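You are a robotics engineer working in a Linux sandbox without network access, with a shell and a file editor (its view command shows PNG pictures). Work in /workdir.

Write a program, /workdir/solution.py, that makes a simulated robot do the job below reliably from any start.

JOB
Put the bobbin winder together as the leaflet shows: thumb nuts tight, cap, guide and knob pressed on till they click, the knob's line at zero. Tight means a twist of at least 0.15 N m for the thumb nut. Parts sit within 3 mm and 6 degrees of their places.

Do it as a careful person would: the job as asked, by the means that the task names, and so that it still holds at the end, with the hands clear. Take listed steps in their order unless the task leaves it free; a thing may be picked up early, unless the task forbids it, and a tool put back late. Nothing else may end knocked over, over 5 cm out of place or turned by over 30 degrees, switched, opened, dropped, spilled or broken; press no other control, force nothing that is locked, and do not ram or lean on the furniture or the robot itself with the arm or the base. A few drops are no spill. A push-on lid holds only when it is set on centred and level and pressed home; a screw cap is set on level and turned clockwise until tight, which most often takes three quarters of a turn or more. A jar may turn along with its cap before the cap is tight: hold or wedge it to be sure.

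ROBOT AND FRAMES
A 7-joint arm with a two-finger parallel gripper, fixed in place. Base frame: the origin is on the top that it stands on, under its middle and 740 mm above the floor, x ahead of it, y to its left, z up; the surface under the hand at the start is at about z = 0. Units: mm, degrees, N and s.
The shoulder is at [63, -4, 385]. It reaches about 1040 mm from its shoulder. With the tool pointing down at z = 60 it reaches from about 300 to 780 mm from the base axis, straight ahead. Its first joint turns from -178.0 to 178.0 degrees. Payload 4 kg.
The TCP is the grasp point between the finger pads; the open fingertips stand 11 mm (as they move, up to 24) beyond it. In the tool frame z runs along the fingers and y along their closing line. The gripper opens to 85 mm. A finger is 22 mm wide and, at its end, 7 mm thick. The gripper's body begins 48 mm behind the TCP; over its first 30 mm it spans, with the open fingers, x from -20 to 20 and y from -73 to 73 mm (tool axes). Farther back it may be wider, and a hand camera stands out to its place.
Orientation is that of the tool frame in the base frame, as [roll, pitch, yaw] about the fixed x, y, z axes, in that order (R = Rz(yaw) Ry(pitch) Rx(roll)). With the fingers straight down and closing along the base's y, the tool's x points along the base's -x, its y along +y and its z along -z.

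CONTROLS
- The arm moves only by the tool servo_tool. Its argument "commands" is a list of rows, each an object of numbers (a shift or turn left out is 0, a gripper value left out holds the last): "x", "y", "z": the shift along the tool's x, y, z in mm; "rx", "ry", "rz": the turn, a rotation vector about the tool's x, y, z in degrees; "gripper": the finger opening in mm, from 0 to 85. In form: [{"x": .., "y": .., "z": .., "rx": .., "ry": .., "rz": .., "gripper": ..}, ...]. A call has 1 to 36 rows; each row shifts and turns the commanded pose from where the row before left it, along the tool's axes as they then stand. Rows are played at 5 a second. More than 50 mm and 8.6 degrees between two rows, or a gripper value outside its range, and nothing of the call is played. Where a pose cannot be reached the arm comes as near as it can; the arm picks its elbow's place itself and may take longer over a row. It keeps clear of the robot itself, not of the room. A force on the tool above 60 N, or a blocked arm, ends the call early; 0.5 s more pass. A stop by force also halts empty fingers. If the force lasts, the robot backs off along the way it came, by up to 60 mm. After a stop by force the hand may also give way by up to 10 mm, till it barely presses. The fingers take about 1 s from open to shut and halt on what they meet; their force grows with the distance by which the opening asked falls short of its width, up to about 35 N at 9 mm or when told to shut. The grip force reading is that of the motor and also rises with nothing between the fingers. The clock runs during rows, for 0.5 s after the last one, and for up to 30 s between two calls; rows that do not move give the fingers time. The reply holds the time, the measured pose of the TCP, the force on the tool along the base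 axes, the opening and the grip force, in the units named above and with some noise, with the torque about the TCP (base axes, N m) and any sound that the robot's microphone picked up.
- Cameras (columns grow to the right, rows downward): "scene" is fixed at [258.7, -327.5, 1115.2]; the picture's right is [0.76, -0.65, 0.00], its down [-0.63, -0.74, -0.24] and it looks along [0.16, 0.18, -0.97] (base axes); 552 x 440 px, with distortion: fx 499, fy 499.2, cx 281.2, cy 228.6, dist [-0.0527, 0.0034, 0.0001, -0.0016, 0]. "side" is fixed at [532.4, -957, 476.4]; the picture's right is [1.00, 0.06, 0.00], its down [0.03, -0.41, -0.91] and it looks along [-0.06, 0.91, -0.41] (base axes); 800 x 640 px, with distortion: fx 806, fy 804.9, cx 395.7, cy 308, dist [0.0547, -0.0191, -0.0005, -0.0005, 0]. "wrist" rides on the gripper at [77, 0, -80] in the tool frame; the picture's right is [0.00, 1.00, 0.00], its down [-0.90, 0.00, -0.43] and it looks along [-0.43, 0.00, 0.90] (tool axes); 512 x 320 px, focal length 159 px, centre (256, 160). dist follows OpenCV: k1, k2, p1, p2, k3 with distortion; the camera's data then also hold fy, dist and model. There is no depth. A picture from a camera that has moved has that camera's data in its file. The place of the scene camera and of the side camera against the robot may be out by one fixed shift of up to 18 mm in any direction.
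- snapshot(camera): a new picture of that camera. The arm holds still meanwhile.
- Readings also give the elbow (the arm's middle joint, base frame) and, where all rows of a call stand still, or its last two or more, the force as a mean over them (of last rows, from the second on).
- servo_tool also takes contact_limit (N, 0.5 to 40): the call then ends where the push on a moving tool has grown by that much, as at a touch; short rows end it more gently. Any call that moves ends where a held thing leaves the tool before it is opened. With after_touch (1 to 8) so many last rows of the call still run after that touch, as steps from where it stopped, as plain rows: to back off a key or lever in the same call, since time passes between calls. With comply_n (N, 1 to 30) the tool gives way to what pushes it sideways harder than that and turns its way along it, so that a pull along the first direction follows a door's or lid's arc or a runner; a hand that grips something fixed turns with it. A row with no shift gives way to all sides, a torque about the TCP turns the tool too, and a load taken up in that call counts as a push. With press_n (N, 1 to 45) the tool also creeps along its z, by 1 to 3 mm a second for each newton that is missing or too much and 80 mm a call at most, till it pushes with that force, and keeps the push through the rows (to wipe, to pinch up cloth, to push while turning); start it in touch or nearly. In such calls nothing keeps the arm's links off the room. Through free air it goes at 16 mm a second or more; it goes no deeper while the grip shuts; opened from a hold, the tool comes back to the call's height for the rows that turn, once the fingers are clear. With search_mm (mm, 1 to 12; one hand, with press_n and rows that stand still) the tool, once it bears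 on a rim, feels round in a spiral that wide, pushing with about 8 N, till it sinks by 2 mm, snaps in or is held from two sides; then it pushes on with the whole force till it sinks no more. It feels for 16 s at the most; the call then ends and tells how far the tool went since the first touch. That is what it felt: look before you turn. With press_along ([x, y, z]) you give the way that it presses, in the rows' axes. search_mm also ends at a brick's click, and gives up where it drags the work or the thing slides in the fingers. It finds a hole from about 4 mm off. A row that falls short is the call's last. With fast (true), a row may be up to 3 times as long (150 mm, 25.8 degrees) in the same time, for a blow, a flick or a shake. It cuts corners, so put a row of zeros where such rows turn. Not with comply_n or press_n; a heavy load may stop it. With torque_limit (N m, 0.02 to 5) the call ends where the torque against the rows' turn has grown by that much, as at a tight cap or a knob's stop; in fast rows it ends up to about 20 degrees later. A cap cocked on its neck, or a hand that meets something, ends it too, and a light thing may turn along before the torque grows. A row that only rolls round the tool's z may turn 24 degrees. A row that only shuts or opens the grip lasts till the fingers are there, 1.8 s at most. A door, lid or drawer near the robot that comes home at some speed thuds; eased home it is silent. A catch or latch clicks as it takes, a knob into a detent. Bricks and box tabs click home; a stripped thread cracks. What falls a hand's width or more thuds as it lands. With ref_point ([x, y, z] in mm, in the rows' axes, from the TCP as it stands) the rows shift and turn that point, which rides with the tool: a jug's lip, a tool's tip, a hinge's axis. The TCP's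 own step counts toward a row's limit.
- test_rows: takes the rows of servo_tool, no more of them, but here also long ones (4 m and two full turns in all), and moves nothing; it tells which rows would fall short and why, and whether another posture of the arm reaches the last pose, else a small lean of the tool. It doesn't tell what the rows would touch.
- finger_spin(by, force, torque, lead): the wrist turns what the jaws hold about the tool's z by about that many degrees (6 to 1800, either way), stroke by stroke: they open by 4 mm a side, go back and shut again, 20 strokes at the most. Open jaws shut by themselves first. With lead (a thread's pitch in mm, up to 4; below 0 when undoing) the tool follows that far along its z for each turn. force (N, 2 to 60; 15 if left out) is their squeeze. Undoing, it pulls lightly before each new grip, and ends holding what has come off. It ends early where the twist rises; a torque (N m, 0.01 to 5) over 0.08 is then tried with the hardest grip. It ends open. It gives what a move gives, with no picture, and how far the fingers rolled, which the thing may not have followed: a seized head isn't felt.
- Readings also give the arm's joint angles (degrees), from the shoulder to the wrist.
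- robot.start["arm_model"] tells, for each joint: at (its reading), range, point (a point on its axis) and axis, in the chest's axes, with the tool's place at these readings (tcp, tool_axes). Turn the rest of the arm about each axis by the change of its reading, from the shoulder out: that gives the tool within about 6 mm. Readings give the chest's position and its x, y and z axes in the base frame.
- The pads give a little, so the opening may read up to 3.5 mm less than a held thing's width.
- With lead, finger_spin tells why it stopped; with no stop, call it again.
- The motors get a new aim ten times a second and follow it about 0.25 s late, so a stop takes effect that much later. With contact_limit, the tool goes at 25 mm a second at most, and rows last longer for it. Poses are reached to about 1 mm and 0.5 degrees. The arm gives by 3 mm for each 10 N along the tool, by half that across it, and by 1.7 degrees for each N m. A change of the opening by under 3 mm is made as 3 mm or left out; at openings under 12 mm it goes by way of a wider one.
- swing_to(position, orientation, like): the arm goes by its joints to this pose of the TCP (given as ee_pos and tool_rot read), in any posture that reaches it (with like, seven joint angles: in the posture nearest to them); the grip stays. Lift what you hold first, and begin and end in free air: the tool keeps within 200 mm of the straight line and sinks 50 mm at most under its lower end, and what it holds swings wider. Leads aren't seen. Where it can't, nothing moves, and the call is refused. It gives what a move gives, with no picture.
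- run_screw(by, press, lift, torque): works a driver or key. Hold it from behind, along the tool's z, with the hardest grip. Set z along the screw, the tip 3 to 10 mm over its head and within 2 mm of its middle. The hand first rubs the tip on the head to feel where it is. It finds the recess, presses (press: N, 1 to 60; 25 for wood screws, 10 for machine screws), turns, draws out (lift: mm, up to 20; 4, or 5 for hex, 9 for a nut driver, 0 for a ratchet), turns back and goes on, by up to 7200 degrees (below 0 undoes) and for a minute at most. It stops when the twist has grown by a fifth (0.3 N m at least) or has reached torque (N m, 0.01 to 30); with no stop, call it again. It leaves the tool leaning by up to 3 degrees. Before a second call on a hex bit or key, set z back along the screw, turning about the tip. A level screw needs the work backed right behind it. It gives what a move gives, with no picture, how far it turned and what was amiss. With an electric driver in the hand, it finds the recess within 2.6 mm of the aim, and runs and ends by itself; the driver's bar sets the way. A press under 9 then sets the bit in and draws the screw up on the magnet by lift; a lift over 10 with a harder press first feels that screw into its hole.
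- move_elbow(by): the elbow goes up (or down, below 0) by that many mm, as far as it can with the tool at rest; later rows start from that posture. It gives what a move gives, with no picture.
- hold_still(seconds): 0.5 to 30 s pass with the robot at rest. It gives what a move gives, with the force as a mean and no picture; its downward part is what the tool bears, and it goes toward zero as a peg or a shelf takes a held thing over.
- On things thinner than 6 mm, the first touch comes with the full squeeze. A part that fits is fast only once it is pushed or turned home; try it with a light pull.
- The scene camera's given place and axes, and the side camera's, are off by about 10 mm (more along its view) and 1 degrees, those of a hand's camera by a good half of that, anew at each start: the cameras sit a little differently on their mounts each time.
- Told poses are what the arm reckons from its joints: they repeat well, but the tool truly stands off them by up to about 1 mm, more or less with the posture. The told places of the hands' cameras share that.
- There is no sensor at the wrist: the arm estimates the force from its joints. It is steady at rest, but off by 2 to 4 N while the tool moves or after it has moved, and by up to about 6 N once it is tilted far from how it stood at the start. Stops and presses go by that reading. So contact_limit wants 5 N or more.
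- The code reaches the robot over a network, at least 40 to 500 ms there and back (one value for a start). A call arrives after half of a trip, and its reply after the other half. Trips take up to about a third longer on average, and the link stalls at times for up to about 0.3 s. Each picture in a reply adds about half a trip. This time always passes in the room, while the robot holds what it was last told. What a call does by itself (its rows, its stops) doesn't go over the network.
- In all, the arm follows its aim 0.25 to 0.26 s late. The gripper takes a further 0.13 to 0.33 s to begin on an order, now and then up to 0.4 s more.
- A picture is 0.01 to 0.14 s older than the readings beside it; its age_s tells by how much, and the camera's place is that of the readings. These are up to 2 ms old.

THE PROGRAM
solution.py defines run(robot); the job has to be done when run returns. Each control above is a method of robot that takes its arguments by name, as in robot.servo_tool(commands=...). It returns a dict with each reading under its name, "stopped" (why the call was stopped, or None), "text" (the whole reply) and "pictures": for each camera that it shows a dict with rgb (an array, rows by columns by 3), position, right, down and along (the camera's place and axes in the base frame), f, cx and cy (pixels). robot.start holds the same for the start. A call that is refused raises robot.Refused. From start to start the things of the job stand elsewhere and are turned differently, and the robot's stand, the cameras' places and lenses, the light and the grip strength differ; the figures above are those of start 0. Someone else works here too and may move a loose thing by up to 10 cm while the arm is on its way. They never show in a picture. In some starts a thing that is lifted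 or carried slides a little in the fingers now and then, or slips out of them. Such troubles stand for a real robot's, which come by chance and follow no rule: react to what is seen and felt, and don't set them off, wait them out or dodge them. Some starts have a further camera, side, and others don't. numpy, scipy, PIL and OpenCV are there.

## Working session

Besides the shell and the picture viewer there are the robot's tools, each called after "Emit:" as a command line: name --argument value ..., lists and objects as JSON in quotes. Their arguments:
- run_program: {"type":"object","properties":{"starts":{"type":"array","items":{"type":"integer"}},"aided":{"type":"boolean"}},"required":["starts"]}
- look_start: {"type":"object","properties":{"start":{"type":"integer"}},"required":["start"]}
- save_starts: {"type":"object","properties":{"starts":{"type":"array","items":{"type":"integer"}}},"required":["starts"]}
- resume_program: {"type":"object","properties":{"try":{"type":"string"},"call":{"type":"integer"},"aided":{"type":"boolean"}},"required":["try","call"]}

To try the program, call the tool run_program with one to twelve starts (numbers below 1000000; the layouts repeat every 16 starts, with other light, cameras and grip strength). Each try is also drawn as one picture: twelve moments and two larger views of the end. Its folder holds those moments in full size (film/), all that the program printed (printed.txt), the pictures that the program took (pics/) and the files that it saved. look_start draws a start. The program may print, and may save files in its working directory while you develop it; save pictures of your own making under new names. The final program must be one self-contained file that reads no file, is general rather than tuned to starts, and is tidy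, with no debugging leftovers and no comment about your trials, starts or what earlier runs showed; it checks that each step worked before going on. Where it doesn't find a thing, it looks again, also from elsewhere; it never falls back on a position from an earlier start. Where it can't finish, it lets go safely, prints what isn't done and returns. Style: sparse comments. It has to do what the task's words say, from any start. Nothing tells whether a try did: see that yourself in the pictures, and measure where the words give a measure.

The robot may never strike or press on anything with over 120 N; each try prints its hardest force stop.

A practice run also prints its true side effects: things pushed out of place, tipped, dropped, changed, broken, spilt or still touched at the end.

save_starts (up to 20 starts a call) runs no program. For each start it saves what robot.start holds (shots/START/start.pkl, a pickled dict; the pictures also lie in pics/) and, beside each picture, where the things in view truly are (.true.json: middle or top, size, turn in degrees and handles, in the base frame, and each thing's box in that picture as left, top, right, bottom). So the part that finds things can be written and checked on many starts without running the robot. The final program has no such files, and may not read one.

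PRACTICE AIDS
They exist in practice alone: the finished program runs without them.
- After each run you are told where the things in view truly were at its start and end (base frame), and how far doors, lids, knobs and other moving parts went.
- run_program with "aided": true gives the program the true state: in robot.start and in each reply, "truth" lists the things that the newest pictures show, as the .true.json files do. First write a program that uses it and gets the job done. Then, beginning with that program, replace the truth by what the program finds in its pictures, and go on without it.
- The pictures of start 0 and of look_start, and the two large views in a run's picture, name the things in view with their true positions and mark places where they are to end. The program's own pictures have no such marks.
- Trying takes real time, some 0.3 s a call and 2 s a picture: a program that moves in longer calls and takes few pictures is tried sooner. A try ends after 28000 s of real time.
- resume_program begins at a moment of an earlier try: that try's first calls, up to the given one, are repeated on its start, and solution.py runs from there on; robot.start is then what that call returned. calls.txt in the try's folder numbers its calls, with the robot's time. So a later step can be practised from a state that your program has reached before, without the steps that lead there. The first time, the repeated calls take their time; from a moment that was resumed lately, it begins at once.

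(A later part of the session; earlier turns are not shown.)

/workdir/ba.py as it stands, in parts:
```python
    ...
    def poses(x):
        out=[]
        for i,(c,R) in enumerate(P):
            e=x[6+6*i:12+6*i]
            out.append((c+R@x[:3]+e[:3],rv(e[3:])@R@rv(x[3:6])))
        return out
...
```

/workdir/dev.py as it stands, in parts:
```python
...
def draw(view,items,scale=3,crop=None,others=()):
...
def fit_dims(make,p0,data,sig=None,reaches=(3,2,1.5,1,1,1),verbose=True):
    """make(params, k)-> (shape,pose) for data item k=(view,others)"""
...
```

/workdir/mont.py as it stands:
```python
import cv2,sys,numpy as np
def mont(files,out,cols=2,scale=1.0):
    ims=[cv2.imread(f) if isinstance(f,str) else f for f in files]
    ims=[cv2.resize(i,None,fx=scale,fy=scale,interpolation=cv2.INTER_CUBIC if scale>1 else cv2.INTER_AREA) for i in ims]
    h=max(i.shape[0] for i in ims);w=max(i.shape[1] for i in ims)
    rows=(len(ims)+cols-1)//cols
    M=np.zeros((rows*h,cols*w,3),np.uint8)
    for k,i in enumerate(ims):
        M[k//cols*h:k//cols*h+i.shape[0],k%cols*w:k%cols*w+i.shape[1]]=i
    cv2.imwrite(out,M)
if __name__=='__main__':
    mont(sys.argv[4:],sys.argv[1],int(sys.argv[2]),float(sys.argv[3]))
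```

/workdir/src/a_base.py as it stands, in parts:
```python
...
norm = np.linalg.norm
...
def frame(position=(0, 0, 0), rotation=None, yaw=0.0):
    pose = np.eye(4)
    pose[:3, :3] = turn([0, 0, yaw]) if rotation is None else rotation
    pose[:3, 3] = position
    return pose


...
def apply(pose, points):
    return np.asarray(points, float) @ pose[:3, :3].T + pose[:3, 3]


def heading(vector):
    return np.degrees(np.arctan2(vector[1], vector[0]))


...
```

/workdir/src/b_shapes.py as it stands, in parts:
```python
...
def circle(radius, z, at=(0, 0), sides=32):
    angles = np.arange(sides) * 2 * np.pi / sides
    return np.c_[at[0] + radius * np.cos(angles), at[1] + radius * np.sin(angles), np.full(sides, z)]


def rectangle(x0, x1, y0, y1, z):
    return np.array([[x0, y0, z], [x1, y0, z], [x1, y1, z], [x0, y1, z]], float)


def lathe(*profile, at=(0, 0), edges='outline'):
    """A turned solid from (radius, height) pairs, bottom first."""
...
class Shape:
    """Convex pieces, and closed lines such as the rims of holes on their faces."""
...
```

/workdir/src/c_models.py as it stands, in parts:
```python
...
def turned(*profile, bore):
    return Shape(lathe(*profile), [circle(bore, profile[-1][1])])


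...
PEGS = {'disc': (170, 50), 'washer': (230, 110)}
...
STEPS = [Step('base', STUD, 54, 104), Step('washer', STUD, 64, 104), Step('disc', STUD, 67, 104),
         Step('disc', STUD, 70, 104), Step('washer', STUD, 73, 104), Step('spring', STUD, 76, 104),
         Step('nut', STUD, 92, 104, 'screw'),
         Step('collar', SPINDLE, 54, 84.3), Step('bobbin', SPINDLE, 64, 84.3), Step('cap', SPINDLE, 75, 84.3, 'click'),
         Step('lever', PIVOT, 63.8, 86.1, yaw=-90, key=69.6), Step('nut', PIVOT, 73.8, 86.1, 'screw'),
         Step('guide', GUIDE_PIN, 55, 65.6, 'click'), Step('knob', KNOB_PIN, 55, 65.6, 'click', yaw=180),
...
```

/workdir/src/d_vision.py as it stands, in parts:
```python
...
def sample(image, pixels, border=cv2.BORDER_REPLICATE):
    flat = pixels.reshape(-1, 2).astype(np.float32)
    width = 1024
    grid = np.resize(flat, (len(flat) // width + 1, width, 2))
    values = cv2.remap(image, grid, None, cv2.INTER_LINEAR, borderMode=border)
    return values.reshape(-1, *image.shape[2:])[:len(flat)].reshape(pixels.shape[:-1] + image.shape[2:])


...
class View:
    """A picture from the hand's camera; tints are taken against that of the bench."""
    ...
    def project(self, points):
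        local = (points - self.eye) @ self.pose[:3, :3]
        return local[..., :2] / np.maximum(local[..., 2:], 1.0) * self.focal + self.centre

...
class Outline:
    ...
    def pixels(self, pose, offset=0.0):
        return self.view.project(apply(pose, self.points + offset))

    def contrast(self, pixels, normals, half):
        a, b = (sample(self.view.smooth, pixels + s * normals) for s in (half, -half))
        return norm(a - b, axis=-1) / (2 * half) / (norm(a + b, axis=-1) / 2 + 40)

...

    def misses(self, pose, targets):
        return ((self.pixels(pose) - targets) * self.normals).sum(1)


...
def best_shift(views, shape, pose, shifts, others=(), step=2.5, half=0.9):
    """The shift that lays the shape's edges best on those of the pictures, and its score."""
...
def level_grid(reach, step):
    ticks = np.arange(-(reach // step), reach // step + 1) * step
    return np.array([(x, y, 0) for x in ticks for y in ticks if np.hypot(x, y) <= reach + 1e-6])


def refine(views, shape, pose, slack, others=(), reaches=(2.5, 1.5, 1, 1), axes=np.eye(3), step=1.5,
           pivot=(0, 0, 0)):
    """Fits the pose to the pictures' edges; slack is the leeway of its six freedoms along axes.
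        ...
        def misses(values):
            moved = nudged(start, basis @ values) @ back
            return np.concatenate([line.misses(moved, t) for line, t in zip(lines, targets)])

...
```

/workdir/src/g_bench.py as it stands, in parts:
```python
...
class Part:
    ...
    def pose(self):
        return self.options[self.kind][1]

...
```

Emit:
run_program --starts '[3,0,8]'

```text
start 3: the program ran to its end; ended at 1223 s after 701 calls; force stops 0; side effects: none; picture: runs/013_start3/film.png
truly, at the start (base frame, mm): winder housing middle [450.0, -81.0, 58.0], turned -46.0 degrees; tension base middle [273.0, -126.0, 5.0], turned 160.0 degrees; felt washer middle [327.0, 220.0, 26.0], turned -47.0 degrees; tension disc middle [287.0, 264.0, 26.0], turned -47.0 degrees; tension disc middle [368.0, 176.0, 26.0], turned -47.0 degrees; felt washer middle [409.0, 132.0, 26.0], turned -47.0 degrees; tension spring middle [457.0, 283.0, 8.0], turned -120.0 degrees; stop lever middle [528.0, 88.0, 5.0], turned -27.0 degrees; drive collar middle [737.0, -209.0, 5.0], turned 125.0 degrees; empty bobbin middle [673.0, -345.0, 6.0], turned -50.0 degrees; felt pad middle [356.0, -233.0, 5.0], turned -74.0 degrees; cone holder middle [527.0, 7.0, 21.0], turned -136.0 degrees; quilting thread cone middle [225.0, 405.0, 50.0], turned 169.0 degrees; square mast middle [253.0, 301.0, 89.0], turned -47.0 degrees; eyelet bar middle [851.0, -150.0, 14.0], turned 180.0 degrees; thumb nut middle [234.0, 29.0, 7.0], turned -82.0 degrees
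truly, at the end (base frame, mm): winder housing middle [444.0, -86.0, 58.0], turned -47.0 degrees; tension base middle [424.0, -116.0, 59.0], turned 179.0 degrees; felt washer middle [327.0, 220.0, 26.0], turned -47.0 degrees; tension disc middle [484.0, -121.0, 56.0], turned 23.0 degrees; tension disc middle [424.0, -116.0, 69.0], turned -92.0 degrees; felt washer middle [424.0, -116.0, 66.0], turned -92.0 degrees; tension spring middle [457.0, 283.0, 8.0], turned -120.0 degrees; stop lever middle [528.0, 88.0, 5.0], turned -27.0 degrees; drive collar middle [737.0, -209.0, 5.0], turned 125.0 degrees; empty bobbin middle [673.0, -345.0, 6.0], turned -50.0 degrees; felt pad middle [356.0, -233.0, 5.0], turned -74.0 degrees; cone holder middle [527.0, 7.0, 21.0], turned -136.0 degrees; quilting thread cone middle [225.0, 405.0, 50.0], turned 169.0 degrees; square mast middle [253.0, 301.0, 89.0], turned -47.0 degrees; eyelet bar middle [851.0, -150.0, 14.0], turned 180.0 degrees; thumb nut middle [234.0, 29.0, 7.0], turned -82.0 degrees
Traceback (most recent call last):
  File "solution.py", line 1951, in run
    try: job.assemble()
         ~~~~~~~~~~~~^^
  File "solution.py", line 1908, in assemble
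    self.do(self.bench.steps[0])
    ~~~~~~~^^^^^^^^^^^^^^^^^^^^^
  File "solution.py", line 1901, in do
    raise trouble or Trouble('it does not go home')
<run_path>.Trouble: it does not go home

left 16 cpu 57

start 0: the program ran to its end; ended at 1205 s after 591 calls; force stops 0; side effects: bw guide is still touched; picture: runs/013_start0/film.png
truly, at the start (base frame, mm): winder housing middle [469.0, -42.0, 58.0], turned -60.0 degrees; tension base middle [259.0, 50.0, 5.0], turned 10.0 degrees; felt washer middle [308.0, 298.0, 26.0], turned -48.0 degrees; tension disc middle [268.0, 343.0, 26.0], turned -48.0 degrees; tension disc middle [348.0, 254.0, 26.0], turned -48.0 degrees; felt washer middle [388.0, 210.0, 26.0], turned -48.0 degrees; tension spring middle [93.0, 229.0, 8.0], turned -38.0 degrees; stop lever middle [390.0, -186.0, 5.0], turned 74.0 degrees; drive collar middle [645.0, -422.0, 5.0], turned 98.0 degrees; empty bobbin middle [566.0, -261.0, 6.0], turned -62.0 degrees; felt pad middle [216.0, -55.0, 5.0], turned -105.0 degrees; cone holder middle [227.0, 459.0, 21.0], turned -94.0 degrees; quilting thread cone middle [195.0, 274.0, 50.0], turned 43.0 degrees; square mast middle [234.0, 380.0, 89.0], turned -48.0 degrees; eyelet bar middle [643.0, -13.0, 14.0], turned -55.0 degrees; thumb nut middle [237.0, 193.0, 7.0], turned 100.0 degrees
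truly, at the end (base frame, mm): winder housing middle [469.0, -42.0, 58.0], turned -60.0 degrees; tension base middle [442.0, -68.0, 59.0], turned -35.0 degrees; felt washer middle [465.0, -74.0, 65.0], turned -95.0 degrees; tension disc middle [473.0, -76.0, 56.0], turned -45.0 degrees; tension disc middle [442.0, -67.0, 68.0], turned -103.0 degrees; felt washer middle [442.0, -68.0, 65.0], turned -99.0 degrees; tension spring middle [443.0, -67.0, 78.0], turned -141.0 degrees; stop lever middle [533.0, -121.0, 69.0], turned -150.0 degrees; drive collar middle [483.0, -142.0, 59.0], turned 91.0 degrees; empty bobbin middle [483.0, -143.0, 70.0], turned 147.0 degrees; felt pad middle [216.0, -55.0, 5.0], turned -105.0 degrees; cone holder middle [227.0, 459.0, 21.0], turned -94.0 degrees; quilting thread cone middle [195.0, 274.0, 50.0], turned 43.0 degrees; square mast middle [234.0, 380.0, 89.0], turned -48.0 degrees; eyelet bar middle [643.0, -13.0, 14.0], turned -55.0 degrees; thumb nut middle [551.0, -111.0, 81.0], turned 36.0 degrees
ile "solution.py", line 1893, in do
    trouble = self.recover(trouble)
  File "solution.py", line 1882, in recover
    self.set_down(bench.steps[0], np.eye(3))
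    ~~~~~~~~~~~~~^^^^^^^^^^^^^^^^^^^^^^^^^^^
  File "solution.py", line 1726, in set_down
    self.go(place)
    ~~~~~~~^^^^^^^
  File "solution.py", line 1653, in go
    self.hand.travel(move.there[0][0], move.joints, self.scout.space(), load)
    ~~~~~~~~~~~~~~~~^^^^^^^^^^^^^^^^^^^^^^^^^^^^^^^^^^^^^^^^^^^^^^^^^^^^^^^^^
  File "solution.py", line 1085, in travel
    raise NoWay('no free way there')
<run_path>.NoWay: no free way there

left 7 cpu 40

start 8: the program ran to its end; ended at 2166 s after 1134 calls; force stops 0; side effects: none; picture: runs/013_start8/film.png
truly, at the start (base frame, mm): winder housing middle [496.0, -124.0, 58.0], turned 46.0 degrees; tension base middle [255.0, -204.0, 5.0], turned 118.0 degrees; felt washer middle [286.0, 187.0, 26.0], turned -45.0 degrees; tension disc middle [244.0, 230.0, 26.0], turned -45.0 degrees; tension disc middle [329.0, 145.0, 26.0], turned -45.0 degrees; felt washer middle [371.0, 103.0, 26.0], turned -45.0 degrees; tension spring middle [438.0, 3.0, 8.0], turned -111.0 degrees; stop lever middle [391.0, -29.0, 5.0], turned 126.0 degrees; drive collar middle [592.0, -351.0, 5.0], turned -156.0 degrees; empty bobbin middle [319.0, -345.0, 6.0], turned -88.0 degrees; felt pad middle [191.0, -61.0, 5.0], turned 84.0 degrees; cone holder middle [506.0, 38.0, 21.0], turned -74.0 degrees; quilting thread cone middle [329.0, 405.0, 50.0], turned -79.0 degrees; square mast middle [208.0, 265.0, 89.0], turned -45.0 degrees; eyelet bar middle [808.0, -201.0, 14.0], turned 161.0 degrees; thumb nut middle [202.0, 105.0, 7.0], turned 137.0 degrees
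truly, at the end (base frame, mm): winder housing middle [496.0, -124.0, 58.0], turned 46.0 degrees; tension base middle [528.0, -144.0, 59.0], turned 150.0 degrees; felt washer middle [549.0, -156.0, 62.0], turned -128.0 degrees; tension disc middle [528.0, -144.0, 66.0], turned -60.0 degrees; tension disc middle [577.0, -174.0, 2.0], turned 176.0 degrees; felt washer middle [610.0, -322.0, 2.0], turned -89.0 degrees; tension spring middle [527.0, -144.0, 75.0], turned -83.0 degrees; stop lever middle [555.0, -41.0, 69.0], turned -44.0 degrees; drive collar middle [589.0, -83.0, 59.0], turned 49.0 degrees; empty bobbin middle [589.0, -83.0, 70.0], turned -179.0 degrees; felt pad middle [191.0, -61.0, 5.0], turned 84.0 degrees; cone holder middle [506.0, 38.0, 21.0], turned -74.0 degrees; quilting thread cone middle [329.0, 405.0, 50.0], turned -79.0 degrees; square mast middle [208.0, 265.0, 89.0], turned -45.0 degrees; eyelet bar middle [808.0, -201.0, 14.0], turned 161.0 degrees; thumb nut middle [527.0, -143.0, 99.0], turned 91.0 degrees
.py", line 1951, in run
    try: job.assemble()
         ~~~~~~~~~~~~^^
  File "solution.py", line 1908, in assemble
    self.do(self.bench.steps[0])
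    ~~~~~~~^^^^^^^^^^^^^^^^^^^^^
  File "solution.py", line 1901, in do
    raise trouble or Trouble('it does not go home')
  File "solution.py", line 1895, in do
    self.advance(step)
    ~~~~~~~~~~~~^^^^^^
  File "solution.py", line 1845, in advance
    part, pick = self.reach_for(step)
                 ~~~~~~~~~~~~~~^^^^^^
  File "solution.py", line 1671, in reach_for
    raise Trouble('it was not found')
<run_path>.Trouble: it was not found

left 8 cpu 82
```

```bash
cd /workdir && grep -v "track\|   new" runs/013_start8/log.txt | cut -c1-170 | head -110
```

```text
base t 156.4 nothing [ 254. -204.    5.] lean 0.0 tilt -20.0 cost 0.4 
   review {'base': 0.78, 'bar': 0.22} [ 254.2 -204.1    4.4]
   near 0.77 [-0.5  0.6 -0.2] -0.6
   measure 0.78 [-0.2 -0.1 -0.2  0.2  1.2 -0.5] | 0.79 [ 0.2 -0.1 -0.7  0.3  1.8 -0.9] 
   measure 0.78 [-0.6  0.1  0.3  0.1  1.1 -0.2] | 0.79 [-0.9  0.1  0.6  0.1  1.2 -0.3] 
   measure 0.83 [-0.7  0.1  0.3  0.1  1.2 -0.1] | 0.84 [-0.9  0.1  0.7  0.1  1.3 -0.3] 
   enter (0, 0) 0  -1.7 off [0.2 0. ] dF [-2.4  1.   8.7]
   down False 53.7 want 53.5
   inspect 0.87 [-0.   0.1 -1.5] 0 | 0.86 -1.6 False
washer t 202.9 rack [371. 102.  26.] lean 0.0 tilt -10.0 cost 0.3 
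   review {'washer': 0.75} [371.5 102.7  25.4]
   near 0.77 [-0.2 -0.2 -0.2] 23.8
   measure 0.7 [-0.4  0.   0.5  0.   1.1 -0.1] | 0.83 [-3.6 -0.2  4.3 -0.  -0.2  0.1] SLID
   measure 0.82 [ 0.  -0.2 -0.   0.2 -0.2 -0.2] | 0.82 [-1.5 -0.2  1.8  0.3 -2.9 -0.3] 
   measure 0.85 [-0.1  0.   0.1 -0.1  0.1  0. ] | 0.85 [-1.7 -0.   2.1 -0.1 -1.8  0.1] 
   enter (0, 0) 0  -4.5 off [-0.1 -0.3] dF [ 0.1 -0.3  2. ]
   down True 97.9 want 64.4
   inspect 0.04 [-0.1  0.1  1.2] 0 | 0.05 3.1 False
disc t 241.8 rack [329. 144.  25.] lean 0.0 tilt -20.0 cost 0.4 
   review {'disc': 0.85} [329.  144.5  25.5]
   near 0.78 [-0.4 -0.1 -0.3] 23.7
   measure 0.57 [-0.8 -0.6  0.   0.2  0.8 -0.7] | 0.7 [ 0.4 -0.4 -2.   0.1  5.  -0.6] SLID
   measure 0.69 [ 0.   0.1 -0.   0.1 -0.1 -0.3] | 0.8 [-6.   0.3  8.9 -0.1 -8.6  0. ] SLID
   measure 0.79 [-0.  -0.2  0.1 -0.   0.4  0.2] | 0.79 [ 0.7 -0.1 -0.9 -0.   1.2  0.2] 
   measure 0.7 [-0.2 -0.1  0.1  0.   0.4  0.1] | 0.65 [ 5.1 -0.  -7.6  0.   7.5  0.1] 
   enter (0, 0) 0  -5.4 off [-0.2 -0.4] dF [-0.4  0.3  1.1]
   down False 67.0 want 66.3
   inspect 0.01 [-0.   0.   1.6] 0 | 0.02 0.3 False
disc t 284.0 rack [244. 229.  25.] lean 0.0 tilt -20.0 cost 0.4 
   review {'disc': 0.8} [243.8 229.6  25.4]
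   near 0.8 [-0.4  0.  -0.4] 23.4
   measure 0.73 [-1.  -0.2  0.1 -0.2  0.8  0.7] | 0.77 [-3.8 -0.4  3.6 -0.5 -0.7  1.6] 
   measure 0.67 [-0.3  0.1  0.2 -0.1  0.4  0.1] | 0.73 [-0.8 -0.1 -0.1 -0.1  3.7  0.2] 
   measure 0.71 [-0.6  0.1  0.3 -0.   0.8  0.3] | 0.78 [-5.4 -0.2  6.3 -0.  -2.2  0.4] 
   enter (0, 0) 0  -2.0 off [ 0.1 -0.3] dF [-1.7  0.1  8.4]
   down False 75.0 want 75.6
   inspect 0.0 [0. 0. 0.] 0 | 0.0 -4.0 False
washer t 321.6 rack [285. 187.  25.] lean 0.0 tilt -20.0 cost 0.4 
   review {'washer': 0.71} [286.5 186.9  25.5]
   near 0.64 [-0.2  0.2 -0.1] 23.9
   measure 0.69 [-0.6 -0.6  0.1  0.2  0.5 -0.5] | 0.76 [-5.  -0.5  5.8  0.3 -2.3 -0.8] 
   measure 0.77 [-0.2  0.2  0.3  0.   0.8 -0. ] | 0.85 [-7.4 -0.3  9.3  0.  -4.2  0.5] 
   measure 0.68 [-0.1 -0.1  0.2  0.1  0.  -0.3] | 0.79 [-4.5 -0.4  5.6  0.2 -3.6 -0.4] SLID
   enter (0, 0) 0  -4.1 off [ 0.1 -0.2] dF [1.  0.2 2.4]
   down True 96.1 want 78.1
   inspect 0.01 [-0.1 -0.  -0. ] 0 | 0.0 -4.0 False
spring t 361.9 nothing [438.   3.   7.] lean 0.0 tilt -10.0 cost 0.3 
   review {'spring': 0.74, 'collar': 0.46, 'bobbin': 0.14, 'knob': 0.34} [437.4   2.7   7.4]
   near 0.76 [0.  0.2 0.2] -0.4
   measure 0.77 [-0.   0.1  0.2  0.  -0.3 -0. ] | 0.82 [-1.   0.1  1.3  0.  -1.7 -0. ] 
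   measure 0.68 [-0.1  0.1  0.5 -0.1 -0.2  0.1] | 0.74 [-1.3  0.   1.8 -0.1 -1.   0.2] 
   measure 0.71 [ 0.  -0.1  0.1 -0.1 -0.6  0.1] | 0.73 [-0.3 -0.1  0.4 -0.1 -1.5  0.2] 
   enter (0, 0) 0  -6.3 off [ 0.1 -0.3] dF [-0.2  0.   1.3]
   down False 74.8 want 75.9
   inspect 0.0 [-0.3  0.   1.6] 0 | 0.0 1.5 False
nut t 397.9 nothing [201. 105.   9.] lean 0.0 tilt -30.0 cost 0.6 
   review {'nut': 0.8, 'holder': 0.43} [201.2 104.3   8.5]
   near 0.84 [-0.2 -0.2 -0.1] -0.3
   measure 0.7 [ 0.2  0.2 -0.2  0.1 -0.5 -0.2] | 0.73 [ 0.7  0.3 -0.8  0.2 -1.6 -0.6] 
   measure 0.81 [-0.1  0.1 -0.  -0.1  0.4  0.3] | 0.84 [ 0.1  0.2 -0.3 -0.1  2.3  0.4] 
   measure 0.78 [-0.1  0.   0.1  0.   0.3 -0. ] | 0.77 [ 0.6  0.1 -0.7 -0.   0.5  0.1] 
   enter (0, 0) 0  -5.7 off [0.1 0.7] dF [-0.8  0.1  0.2]
   down False 97.5 want 92.1
   inspect 0.74 [0.1 0.3 5.8] 0 | 0.74 5.8 False
nut t 435.4 pin [ 526. -144.  107.] lean 0.0 tilt 0.0 cost 0.0 
   review {'nut': 0.69} [ 526.2 -143.1  106.9]
   near 0.72 [ 1.3 -0.4 -0.3] 98.0
   spun None [ 526.9 -143.6  123.2] ['chest position: [0.1, -0.2, 384.7]', 'chest axes: [[1.0, 0.0, 0.0], [0.0, 1.0, 0.0], [0.0, 0.0, 1.0]]', 'fingers rolled: 900.0', 'st
   spun None [ 527.7 -143.6  122.2] ['chest position: [0.1, -0.2, 384.7]', 'chest axes: [[1.0, 0.0, 0.0], [0.0, 1.0, 0.0], [0.0, 0.0, 1.0]]', 'fingers rolled: 840.0', 'st
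   spun the twist at the wrist rose to the torque asked for [ 526.5 -143.2  121.1] ['chest axes: [[1.0, 0.0, 0.0], [0.0, 1.0, 0.0], [0.0, 0.0, 1.0]]', 'fingers rolled: 39
   inspect 0.77 [ 0.2 -0.1 -1.4] 0 | 0.77 -1.4 True
collar t 635.2 nothing [ 591. -350.    4.] lean 0.0 tilt 0.0 cost 0.0 
   review {'spring': 0.18, 'collar': 0.84, 'bobbin': 0.09, 'knob': 0.44} [ 591.5 -350.8    4.3]
   near 0.8 [-0.  -0.1 -0.1] -0.7
   measure 0.54 [-1.   0.2  1.   0.   0.9  0.1] | 0.76 [ -3.5  -0.    5.4   0.1 -30.5   0.4] SLID
   measure 0.74 [ 0.  -0.  -0.1  0.  -0.3  0.2] | 0.75 [-0.4 -0.   0.4  0.  -1.9  0.2] 
   measure 0.74 [ 0.  -0.  -0.1  0.  -0.3  0.2] | 0.76 [-0.4  0.   0.3  0.  -2.   0.1] 
   enter (0, 0) 0  -5.6 off [0.2 0.1] dF [ 0.9 -0.2  0.9]
   down True 78.0 want 53.6
   inspect 0.0 [ 0.5  0.3 -2.6] 0 | 0.0 -5.4 False
bobbin t 685.7 nothing [ 319. -345.    6.] lean 0.0 tilt 10.0 cost 0.1 
   review {'collar': 0.07, 'bobbin': 0.63} [ 318.4 -345.1    5.8]
   near 0.67 [0.4 0.3 0. ] 0.4
   measure 0.62 [-0.2  0.2  0.6 -0.1  0.  -0.3] | 0.87 [-2.9 -0.1  3.4  0.  -4.4  0.2] SLID
   measure 0.78 [-0.   0.1 -0.7  0.  -0.5 -0.1] | 0.81 [ 0.5  0.1 -1.4 -0.  -2.2 -0.2] 
   measure 0.77 [ 0.   0.1 -0.7 -0.  -0.7 -0.1] | 0.84 [ 5.4  0.2 -6.3 -0.1  6.  -0.2] 
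   enter (0, 0) 0  -3.5 off [ 0.2 -0.4] dF [0.6 1.4 4.2]
   down False 63.7 want 64.1
   inspect 0.0 [ 0.3  0.5 -1.2] 0 | 0.0 -3.9 False
cap t 735.7 nothing [ 615. -403.    6.] lean 0.0 tilt 0.0 cost 0.0 
   review {'cap': 0.78} [ 615.3 -403.1    6.1]
   near 0.8 [ 0.3 -0.   0.3] 0.0
   measure 0.82 [-0.3  0.1  0.3  0.1  0.1  0.1] | 0.89 [-1.   0.1  1.4  0.1  3.2  0. ] 
   measure 0.8 [-0.4  0.1  0.3 -0.  -0.4  0. ] | 0.9 [-1.9  0.   1.7 -0.1 -1.9 -0.1] SLID
   measure 0.87 [-0.1 -0.1  0.1 -0.1 -0.2 -0.1] | 0.87 [-0.2 -0.1  0.2 -0.1 -0.5 -0.1] 
   enter (0, 0) 0  -4.4 off [-0.6 -0.4] dF [-1.8 -0.3  1.5]
   down False 74.7 want 75.3
   press 20 True 71.0
   inspect 0.73 [ 0.1 -0.1 -0.5] 0 | 0.72 -0.6 True
lever t 791.3 nothing [395. -36.   4.] lean 0.0 tilt 10.0 cost 0.5 
   review {'lever': 0.84} [394.8 -35.9   4.5]
   near 0.78 [-0.   0.5  0.4] 0.0
   measure 0.73 [0.  0.1 0.5 0.  0.3 0.1] | 0.74 [-1.9  0.   3.3  0.1 -6.  -0.1] 
   measure 0.71 [ 0.6  0.3  0.4 -0.2  0.9 -0.5] | 0.73 [ 0.8  0.4  0.2 -0.3  1.6 -0.6] 
   measure 0.72 [ 0.7  0.3  0.2  0.   0.8 -0. ] | 0.75 [ 0.8  0.3  0.1  0.   1.2 -0.1] 
   enter (0, 0) 0  -19.7 off [1.  0.1] dF [-0.3  1.1  0.5]
   down False 64.1 want 63.2
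   inspect 0.74 [-0.1  0.6 -0.1] 0.5 | 0.74 0.3 False
nut t 837.0 nothing [ 635. -303.    9.] lean 0.0 tilt 0.0 cost 0.0 
   review {'nut': 0.82, 'holder': 0.2} [ 635.9 -302.     8.5]
```

```bash
cd /workdir && cat > inhand.py <<'EOF'
from dev import *
import sys
def load(run):
    run=glob.glob(f'/workdir/runs/{run}*')[0]; LOG,state=pickle.load(open(run+'/views.pkl','rb'))
    for e in LOG: e['view']=lambda e=e: View(e['picture'],state['camera'],state['mount'],e['tool'],e['gap'],state['wood'])
    return LOG,state
if __name__=='__main__':
    LOG,state=load(sys.argv[1]); rows=[]
    for step in map(int,sys.argv[2].split(',')):
        idx=[i for i,e in enumerate(LOG) if e['step']==step and e['hold'] is not None][:3]; kind=STEPS[step].kind
        hold=LOG[idx[0]]['hold']; ims=[]
        v=LOG[idx[0]-1]['view'](); c=apply(v.tool@hold,kind.centre)-4*v.tool[:3,2]*-1
        ims.append(draw(v,[],5,(c,28)))
        for k,i in enumerate(idx):
            v=LOG[i]['view'](); c=apply(v.tool@hold,kind.centre)
            if k==0: ims.append(draw(v,[],5,(c,28)))
            ims.append(draw(v,[(kind.shape,v.tool@hold)],5,(c,28)))
        rows+=ims+[ims[0]*0]*(5-len(ims))
    mont(rows,'v/show.png',5)
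EOF
OMP_NUM_THREADS=1 timeout 100 python inhand.py 013_start8 1,2,4,7,8
```

```text
(no output)
```

View /workdir/v/show.png

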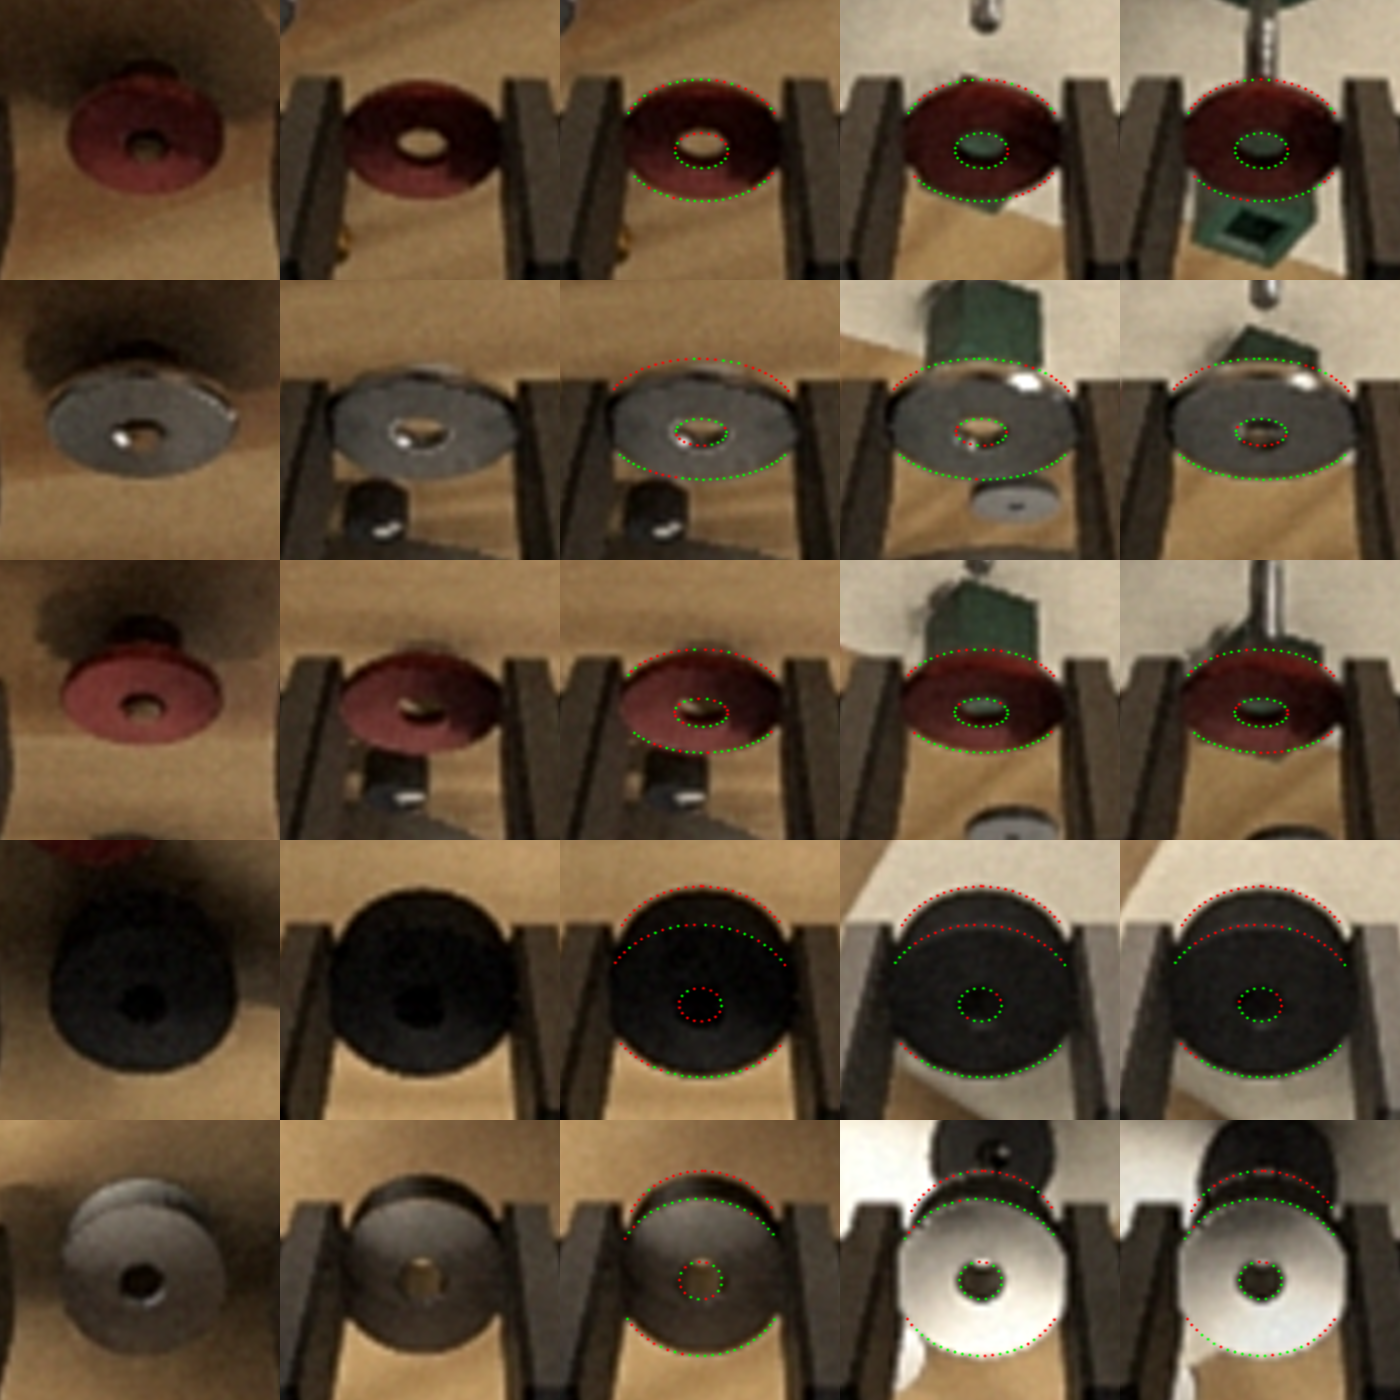

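```bash
cd /workdir && cat > t22.py <<'EOF'
from inhand import *
for run in sys.argv[1:]:
    LOG,state=load(run); out=[]
    first=None
    for i,e in enumerate(LOG):
        if e['hold'] is None: first=None; continue
        if first is None: first=e['hold']
        v=e['view'](); kind=STEPS[e['step']].kind; pose=v.tool@first
        p,q=refine([v],kind.shape,pose,(3,3,0,0,0,0),axes=v.pose[:3,:3],reaches=(4,3,2,1))
        d=(p-pose)[:3,3]@v.pose[:3,:3]
        if norm(d)>1.1 or q<0.5: out.append(f"{kind.name}@{e['time']:.0f} q{q:.2f} {d[:2].round(1)}")
    print(run,out)
EOF
OMP_NUM_THREADS=1 timeout 300 python t22.py 013_start8 013_start0 013_start3; grep -h TROUBLE runs/013_*/log.txt | head -30; grep -h "left the tool\|heard" runs/013_*/trace.txt | cut -c1-260
```

```text
013_start8 ['disc@260 q0.47 [-0.9  0.9]', 'collar@657 q0.44 [0.4 0.6]', 'collar@670 q0.49 [0.1 0.7]']
013_start0 ['disc@364 q0.48 [1.  0.4]']
013_start3 ['disc@302 q0.42 [-0.3  1.8]', 'disc@305 q0.55 [0.2 1.3]']
   TROUBLE 492.1 the part is not between the fingers
   TROUBLE 1192.0 no free way there
   TROUBLE 1192.0 no free way there
   TROUBLE 1192.0 no free way there
   TROUBLE 1192.0 no free way there
   TROUBLE 1192.0 no free way there
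   TROUBLE 1192.0 no free way there
   TROUBLE 1192.0 no free way there
   TROUBLE 1192.0 no free way there
   TROUBLE 1192.0 no free way there
   TROUBLE 1192.0 no free way there
   TROUBLE 1192.0 no free way there
   TROUBLE 1192.0 no free way there
   TROUBLE 313.0 the part slipped out of the fingers
   TROUBLE 652.5 it was not found
   TROUBLE 776.9 it was not found
   TROUBLE 937.5 it was not found
   TROUBLE 1075.9 it was not found
   TROUBLE 1221.6 it was not found
   TROUBLE 1150.4 it was not found
   TROUBLE 1291.8 it was not found
   TROUBLE 1424.1 it was not found
   TROUBLE 1701.7 it was not found
   TROUBLE 1843.9 it was not found
   TROUBLE 2165.3 it was not found
873.9 servo_tool 15 {'press_n': 20, 'press_along': [0.003490651415223732, 0.006981217765734895, 0.9999695385116512]} [483.5, -143.2, 101.3] F [-5.2, 0.6, 19.6] M [-0.05, 0.38, 0.0] gap 16.1 34.7 None ['heard: snap']
314.5 servo_tool 4 {} [443.2, -117.6, 153.7] F [3.6, -1.3, -0.1] M [0.01, 0.57, -0.02] gap 0.0 25.8 stopped in row 4: the held thing left the tool; the commanded pose is now the measured one []
783.8 servo_tool 15 {'press_n': 20, 'press_along': [-0.03141075907812829, -0.0017444671517077726, 0.9995050380305708]} [588.8, -83.9, 99.5] F [-10.0, -2.3, 20.8] M [-0.18, 0.13, 0.04] gap 15.4 27.8 None ['heard: snap']
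```

```bash
cd /workdir && python - <<'EOF'
f='src/d_vision.py'
s=open(f).read()
a=s.index('    def contrast(self'); b=s.index('    def misses(self, pose')
s=s[:a]+'''    def gradient(self, pixels, normals, half):
        """The slope of the picture across these points, and its brightness there."""
        a, b = (sample(self.view.smooth, pixels + s * normals) for s in (half, -half))
        return norm(a - b, axis=-1) / (2 * half), norm(a + b, axis=-1) / 2 + 40

    def strength(self, poses, half):
        """For each pose, how well edges in the picture back each point up, summed."""
        points = np.einsum('kij,nj->kni', poses[:, :3, :3], self.points) + poses[:, None, :3, 3]
        value = np.divide(*self.gradient(self.view.project(points), self.normals, half))
        return (value / (value + 0.054 / half)).sum(1)

    def find(self, pose, reach):
        """The nearest strong edge across each point: its pixel and a weight, 0 where there is none."""
        offsets = np.arange(-reach - 0.5, reach + 0.51, 0.25)
        base = self.pixels(pose)
        normals = self.normals[:, None]
        value, brightness = self.gradient(base[:, None] + offsets[:, None] * normals, normals, 0.6)
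        middle, contrast = value[:, 2:-2], (value / brightness)[:, 2:-2]
        peaks = (middle >= value[:, 1:-3]) & (middle >= value[:, 3:-1]) & (contrast > 0.025)
        liked = peaks * contrast * np.exp(-(offsets[2:-2] / reach) ** 2)
        rows, best = np.arange(len(base)), liked.argmax(1) + 2
        left, top, right = (value[rows, best + k] for k in (-2, 0, 2))
        fine = np.clip(0.25 * (right - left) / np.maximum(2 * top - left - right, 1e-6), -0.3, 0.3)
        found = (peaks * contrast)[rows, best - 2]
        return base + (offsets[best] + fine)[:, None] * self.normals, found / (found + 0.06)

'''+s[b:]
open(f,'w').write(s)
EOF
cat > t23.py <<'EOF'
# refit dims from near / pre-grasp views (z known) of all runs
from inhand import *
import re
runs=sys.argv[1].split(','); 
def rounded(r,h,c,bore,edges='outline'): return Shape(lathe((r-c,0),(r,c),(r,h-c),(r-c,h),edges=edges),[circle(bore,h)])
M={'washer':(lambda p:rounded(p['r'],p['h'],p['c'],p['b']),dict(r=12.1,h=3,c=.6,b=3.8)),
'disc':(lambda p:rounded(p['r'],p['h'],p['c'],p['b']),dict(r=14.8,h=3,c=.6,b=3.8)),
'base':(lambda p:rounded(p['r'],p['h'],p['c'],p['b']),dict(r=16.5,h=10,c=.6,b=3.2)),
'collar':(lambda p:rounded(p['r'],p['h'],p['c'],p['b']),dict(r=14.3,h=10,c=.6,b=3.2)),
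'pad':(lambda p:rounded(p['r'],p['h'],p['c'],p['b']),dict(r=26.7,h=8.5,c=.6,b=4.6)),
'bobbin':(lambda p:turned((p['r'],0),(p['r'],p['t']),(5,p['t']),(5,p['h']-p['t']),(p['r'],p['h']-p['t']),(p['r'],p['h']),bore=p['b']),dict(r=12.5,t=.8,h=11,b=3.1)),
'spring':(lambda p:turned((p['r'],0),(p['r'],2),(p['w'],2),(p['w'],p['h']-2),(p['r'],p['h']-2),(p['r'],p['h']),bore=p['b']),dict(r=10,w=9,h=16,b=3.7)),
'nut':(lambda p:turned((p['w'],0),(p['w'],p['s']),(p['r'],p['s']),(p['r'],p['h']-p['c']),(p['r']-p['c'],p['h']),bore=p['b']),dict(r=12.1,w=7.4,s=4.3,h=13.8,c=.9,b=3)),
'cap':(lambda p:turned((p['r'],0),(p['r'],p['s']),(p['w'],p['h']),bore=p['w']-.05),dict(r=7.75,s=12.7,w=5.6,h=16)),
'knob':(lambda p:Shape(lathe((p['r'],0),(p['r'],p['s']),(p['w'],p['h'])),[rectangle(p['a'],p['e'],-p['l'],p['l'],p['h']+.3)]),dict(r=14.25,s=16,w=13.3,h=17.6,a=1,e=13,l=1.6)),
'holder':(lambda p:turned((p['r'],0),(p['w'],p['h']),bore=p['b']),dict(r=13.25,w=10.8,h=41.5,b=4.2))}
data={}
for run in runs:
    LOG,state=load(run)
    for i,e in enumerate(LOG[:-1]):
        n=LOG[i+1]
        if e['hold'] is None and n['hold'] is not None and e['gap']>20:
            kind=STEPS[e['step']].kind; v=e['view'](); pose=v.tool@frame([0,0,4])@n['hold']
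            if pose[2,2]<.99 or pose[2,3]>40: continue
            z=24 if kind.name in PEGS else 0
            pose=frame([*pose[:2,3],z],yaw=heading(pose[:,0]))
            data.setdefault(kind.name,[]).append([[v,LOG[i-1]['view']()],pose])
for name in sys.argv[2].split(','):
    mk,p=M[name]; items=data.get(name,[])
    if not items: continue
    for it in range(3):
        sh=mk(p); qs=[]
        for item in items:
            if it==0: item[1]=best_shift(item[0],sh,item[1],level_grid(4,.5))[0]
            item[1],q=refine(item[0],sh,item[1],(2,2,.15,0,0,3 if name=='knob' else 0)); qs.append(q)
        flat=[(v,item[1]) for item in items for v in item[0]]
        if it==2: print(name,len(items),np.round(qs,2),end=' ')
        p=fit_dims(lambda p,k:(mk(p),flat[k][1]),p,[(v,()) for v,_ in flat],reaches=(1.5,1),verbose=it==2)
EOF
OMP_NUM_THREADS=1 timeout 500 python t23.py 013_start8,013_start0,013_start3 washer,disc,base,collar,bobbin,spring,nut,cap
```

```text
washer 5 [0.82 0.74 0.78 0.74 0.77] r=12.29(0.03) h=2.81(0.04) c=0.18(0.06) b=3.68(0.04) | q 0.84 med 0.23
disc 6 [0.8  0.82 0.75 0.81 0.75 0.85] r=14.29(0.03) h=3.08(0.03) c=0.25(0.05) b=3.92(0.03) | q 0.85 med 0.21
base 3 [0.88 0.87 0.87] r=16.27(0.03) h=9.90(0.03) c=0.34(0.05) b=3.65(0.06) | q 0.93 med 0.16
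collar 2 [0.89 0.88] r=14.39(0.03) h=9.63(0.09) c=0.29(0.11) b=3.50(0.06) | q 0.94 med 0.14
bobbin 2 [0.73 0.78] r=12.77(0.03) t=0.46(0.12) h=10.92(0.06) b=3.17(0.05) | q 0.83 med 0.23
spring 2 [0.78 0.78] r=10.07(0.02) w=8.87(0.04) h=15.89(0.03) b=3.81(0.06) | q 0.85 med 0.22
nut 4 [0.87 0.76 0.7  0.89] r=12.19(0.03) w=7.05(0.09) s=4.53(0.05) h=13.81(0.04) c=1.15(0.08) b=3.09(0.04) | q 0.88 med 0.18
cap 2 [0.82 0.86] r=7.85(0.03) s=12.39(0.14) w=5.47(0.04) h=16.17(0.06) | q 0.91 med 0.18
```

```bash
cd /workdir && grep -v "track\|   new" runs/013_start8/log.txt | cut -c1-170 | sed -n '110,135p'; echo ======; grep -v "track\|   new\|measure" runs/013_start0/log.txt | cut -c1-170 | grep -A24 "^lever" | head -50; grep finger_spin runs/013_start[08]/trace.txt | cut -c1-330; grep -h track runs/013_start*/log.txt | awk '{print $2,$3,int($4*10)/10}' | sort | uniq -c
```

```text
   review {'nut': 0.82, 'holder': 0.2} [ 635.9 -302.     8.5]
   near 0.74 [-0.   0.1 -0.2] -0.3
   measure 0.89 [-0.2  0.   0.1 -0.1  0.1 -0.1] | 0.89 [-0.5  0.   0.3 -0.1  0.1 -0.1] 
   measure 0.81 [-0.7  0.   0.6  0.   0.5  0. ] | 0.86 [-1.9 -0.   2.1  0.1 -1.6  0.1] 
   measure 0.83 [-0.2  0.   0.3 -0.   0.2 -0. ] | 0.85 [-0.9 -0.1  0.9 -0.   0.4  0. ] 
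   enter (0, 0) 0  -5.9 off [-0.2  0.3] dF [ 0.6 -0.4 -0.5]
   down True 79.2 want 73.9
   inspect 0.74 [0.1 0.6 3.4] 0 | 0.72 4.7 False
nut t 875.3 pin [539. -28.  86.] lean 0.0 tilt 0.0 cost 0.0 
   review {'nut': 0.1} [539.5 -28.5  86.3]
nut t 999.3 nothing [483.   7.  12.] lean 90.0 tilt 0.0 cost 2.2 stage
   review {'nut': 0.03} [486.3   1.3  12.1]
   TROUBLE 1150.4 it was not found
   TROUBLE 1291.8 it was not found
   TROUBLE 1424.1 it was not found
nut t 1548.2 nothing [577.  36.   9.] lean 0.0 tilt 0.0 cost 0.0 
   review {'nut': 0.03, 'holder': 0.01} [575.6  39.4   8.6]
   TROUBLE 1701.7 it was not found
   TROUBLE 1843.9 it was not found
nut t 1967.6 nothing [476.   5.  12.] lean 90.0 tilt 10.0 cost 1.9 stage
   review {'nut': 0.03} [477.7   0.5  12.1]
   TROUBLE 2165.3 it was not found
Traceback (most recent call last):
  File "solution.py", line 1951, in run
    try: job.assemble()
         ~~~~~~~~~~~~^^
======
lever t 880.5 nothing [ 388. -193.    5.] lean 0.0 tilt 0.0 cost 0.5 
   review {'lever': 0.89} [ 388.  -192.9    5. ]
   near 0.84 [-0.2  0.   0.2] 0.3
   enter (0, 0) 0  -20.9 off [-0.4 -0.1] dF [-0.6 -0.   1.5]
   down False 63.6 want 63.8
   inspect 0.73 [-0.6  0.5  1.2] 0.7 | 0.73 1.3 False
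nut t 923.3 nothing [180. 172.   9.] lean 0.0 tilt -30.0 cost 0.6 
   review {'nut': 0.82, 'holder': 0.31} [179.9 170.6   8.4]
   near 0.85 [-0.2  0.1  0.2] -0.0
   enter (0, 0) 0  -6.0 off [-0.3  0.8] dF [ 1.8  0.2 -2.1]
   down False 80.0 want 74.0
   inspect 0.81 [ 0.1 -0.2  5.6] 0 | 0.81 5.6 False
nut t 962.5 pin [ 550. -111.   88.] lean 0.0 tilt 0.0 cost 0.0 
   review {'nut': 0.82} [ 550.1 -111.4   87.7]
   near 0.85 [ 0.1 -0.1  0.2] 79.3
   spun None [ 550.7 -111.1  106. ] ['chest position: [0.2, -0.1, 384.9]', 'chest axes: [[1.0, 0.0, 0.0], [0.0, 1.0, 0.0], [0.0, 0.0, 1.0]]', 'fingers rolled: 900.0', 'st
   spun None [ 551.4 -111.9  105.1] ['chest position: [0.2, -0.1, 384.9]', 'chest axes: [[1.0, 0.0, 0.0], [0.0, 1.0, 0.0], [0.0, 0.0, 1.0]]', 'fingers rolled: 770.0', 'st
   spun the twist at the wrist rose to the torque asked for [ 550.1 -111.2  103.4] ['chest axes: [[1.0, 0.0, 0.0], [0.0, 1.0, 0.0], [0.0, 0.0, 1.0]]', 'fingers rolled: 50
   inspect 0.81 [-0.2  0.1 -0.2] 0 | 0.8 0.1 True
guide t 1161.3 nothing [ 655. -264.    7.] lean 90.0 tilt 45.0 cost 1.4 
   review {'bobbin': 0.26, 'guide': 0.59} [ 655.  -263.7    7.1]
   near 0.53 [ 0.2 -0.5 -0.4] 6.7
   TROUBLE 1192.0 no free way there
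   TROUBLE 1192.0 no free way there
   TROUBLE 1192.0 no free way there
runs/013_start0/trace.txt:613.2 finger_spin 0 {'by': 900, 'force': 15, 'torque': 0.25, 'lead': 1.0} [442.1, -67.7, 123.2] F [-1.3, -0.8, 0.6] M [-0.12, -0.22, 0.09] gap 37.2 0.1 None ['fingers rolled: 810.0', 'strokes: 6']
runs/013_start0/trace.txt:673.2 finger_spin 0 {'by': 900, 'force': 15, 'torque': 0.25, 'lead': 1.0} [442.3, -67.8, 122.1] F [-2.4, 0.1, 0.2] M [-0.02, -0.24, -0.07] gap 37.2 0.0 None ['fingers rolled: 720.0', 'strokes: 5']
runs/013_start0/trace.txt:740.5 finger_spin 0 {'by': 900, 'force': 15, 'torque': 0.25, 'lead': 1.0} [441.8, -67.8, 120.5] F [-1.1, 0.8, 0.1] M [-0.16, -0.04, 0.08] gap 36.3 0.0 the twist at the wrist rose to the torque asked for ['fingers rolled: 630.0', 'strokes: 6']
runs/013_start0/trace.txt:1040.4 finger_spin 0 {'by': 900, 'force': 15, 'torque': 0.25, 'lead': 1.0} [550.7, -111.1, 106.0] F [-0.4, 1.3, 0.0] M [-0.23, 0.13, -0.1] gap 37.2 0.0 None ['fingers rolled: 900.0', 'strokes: 6']
runs/013_start0/trace.txt:1102.0 finger_spin 0 {'by': 900, 'force': 15, 'torque': 0.25, 'lead': 1.0} [551.4, -111.9, 105.1] F [-0.9, -0.3, 1.3] M [-0.23, -0.1, -0.07] gap 37.2 0.0 None ['fingers rolled: 770.0', 'strokes: 5']
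runs/013_start0/trace.txt:1156.0 finger_spin 0 {'by': 900, 'force': 15, 'torque': 0.25, 'lead': 1.0} [550.1, -111.2, 103.4] F [-0.6, -1.4, 1.7] M [0.25, -0.02, -0.04] gap 37.2 0.2 the twist at the wrist rose to the torque asked for ['fingers rolled: 502.0', 'strokes: 5']
runs/013_start8/trace.txt:514.8 finger_spin 0 {'by': 900, 'force': 15, 'torque': 0.25, 'lead': 1.0} [526.9, -143.6, 123.2] F [-0.9, 0.7, 0.5] M [-0.08, -0.01, 0.03] gap 37.8 0.1 None ['fingers rolled: 900.0', 'strokes: 6']
runs/013_start8/trace.txt:577.7 finger_spin 0 {'by': 900, 'force': 15, 'torque': 0.25, 'lead': 1.0} [527.7, -143.6, 122.2] F [0.1, -0.3, -0.6] M [0.03, 0.06, 0.02] gap 37.8 0.1 None ['fingers rolled: 840.0', 'strokes: 6']
runs/013_start8/trace.txt:629.8 finger_spin 0 {'by': 900, 'force': 15, 'torque': 0.25, 'lead': 1.0} [526.5, -143.2, 121.1] F [-1.0, 0.5, 0.5] M [0.04, -0.06, 0.11] gap 36.8 0.0 the twist at the wrist rose to the torque asked for ['fingers rolled: 399.0', 'strokes: 5']
     38 20 0 0.7
     51 20 0 0.8
      1 6 0 0.6
      9 6 0 0.7
      1 6 0 0.8
```

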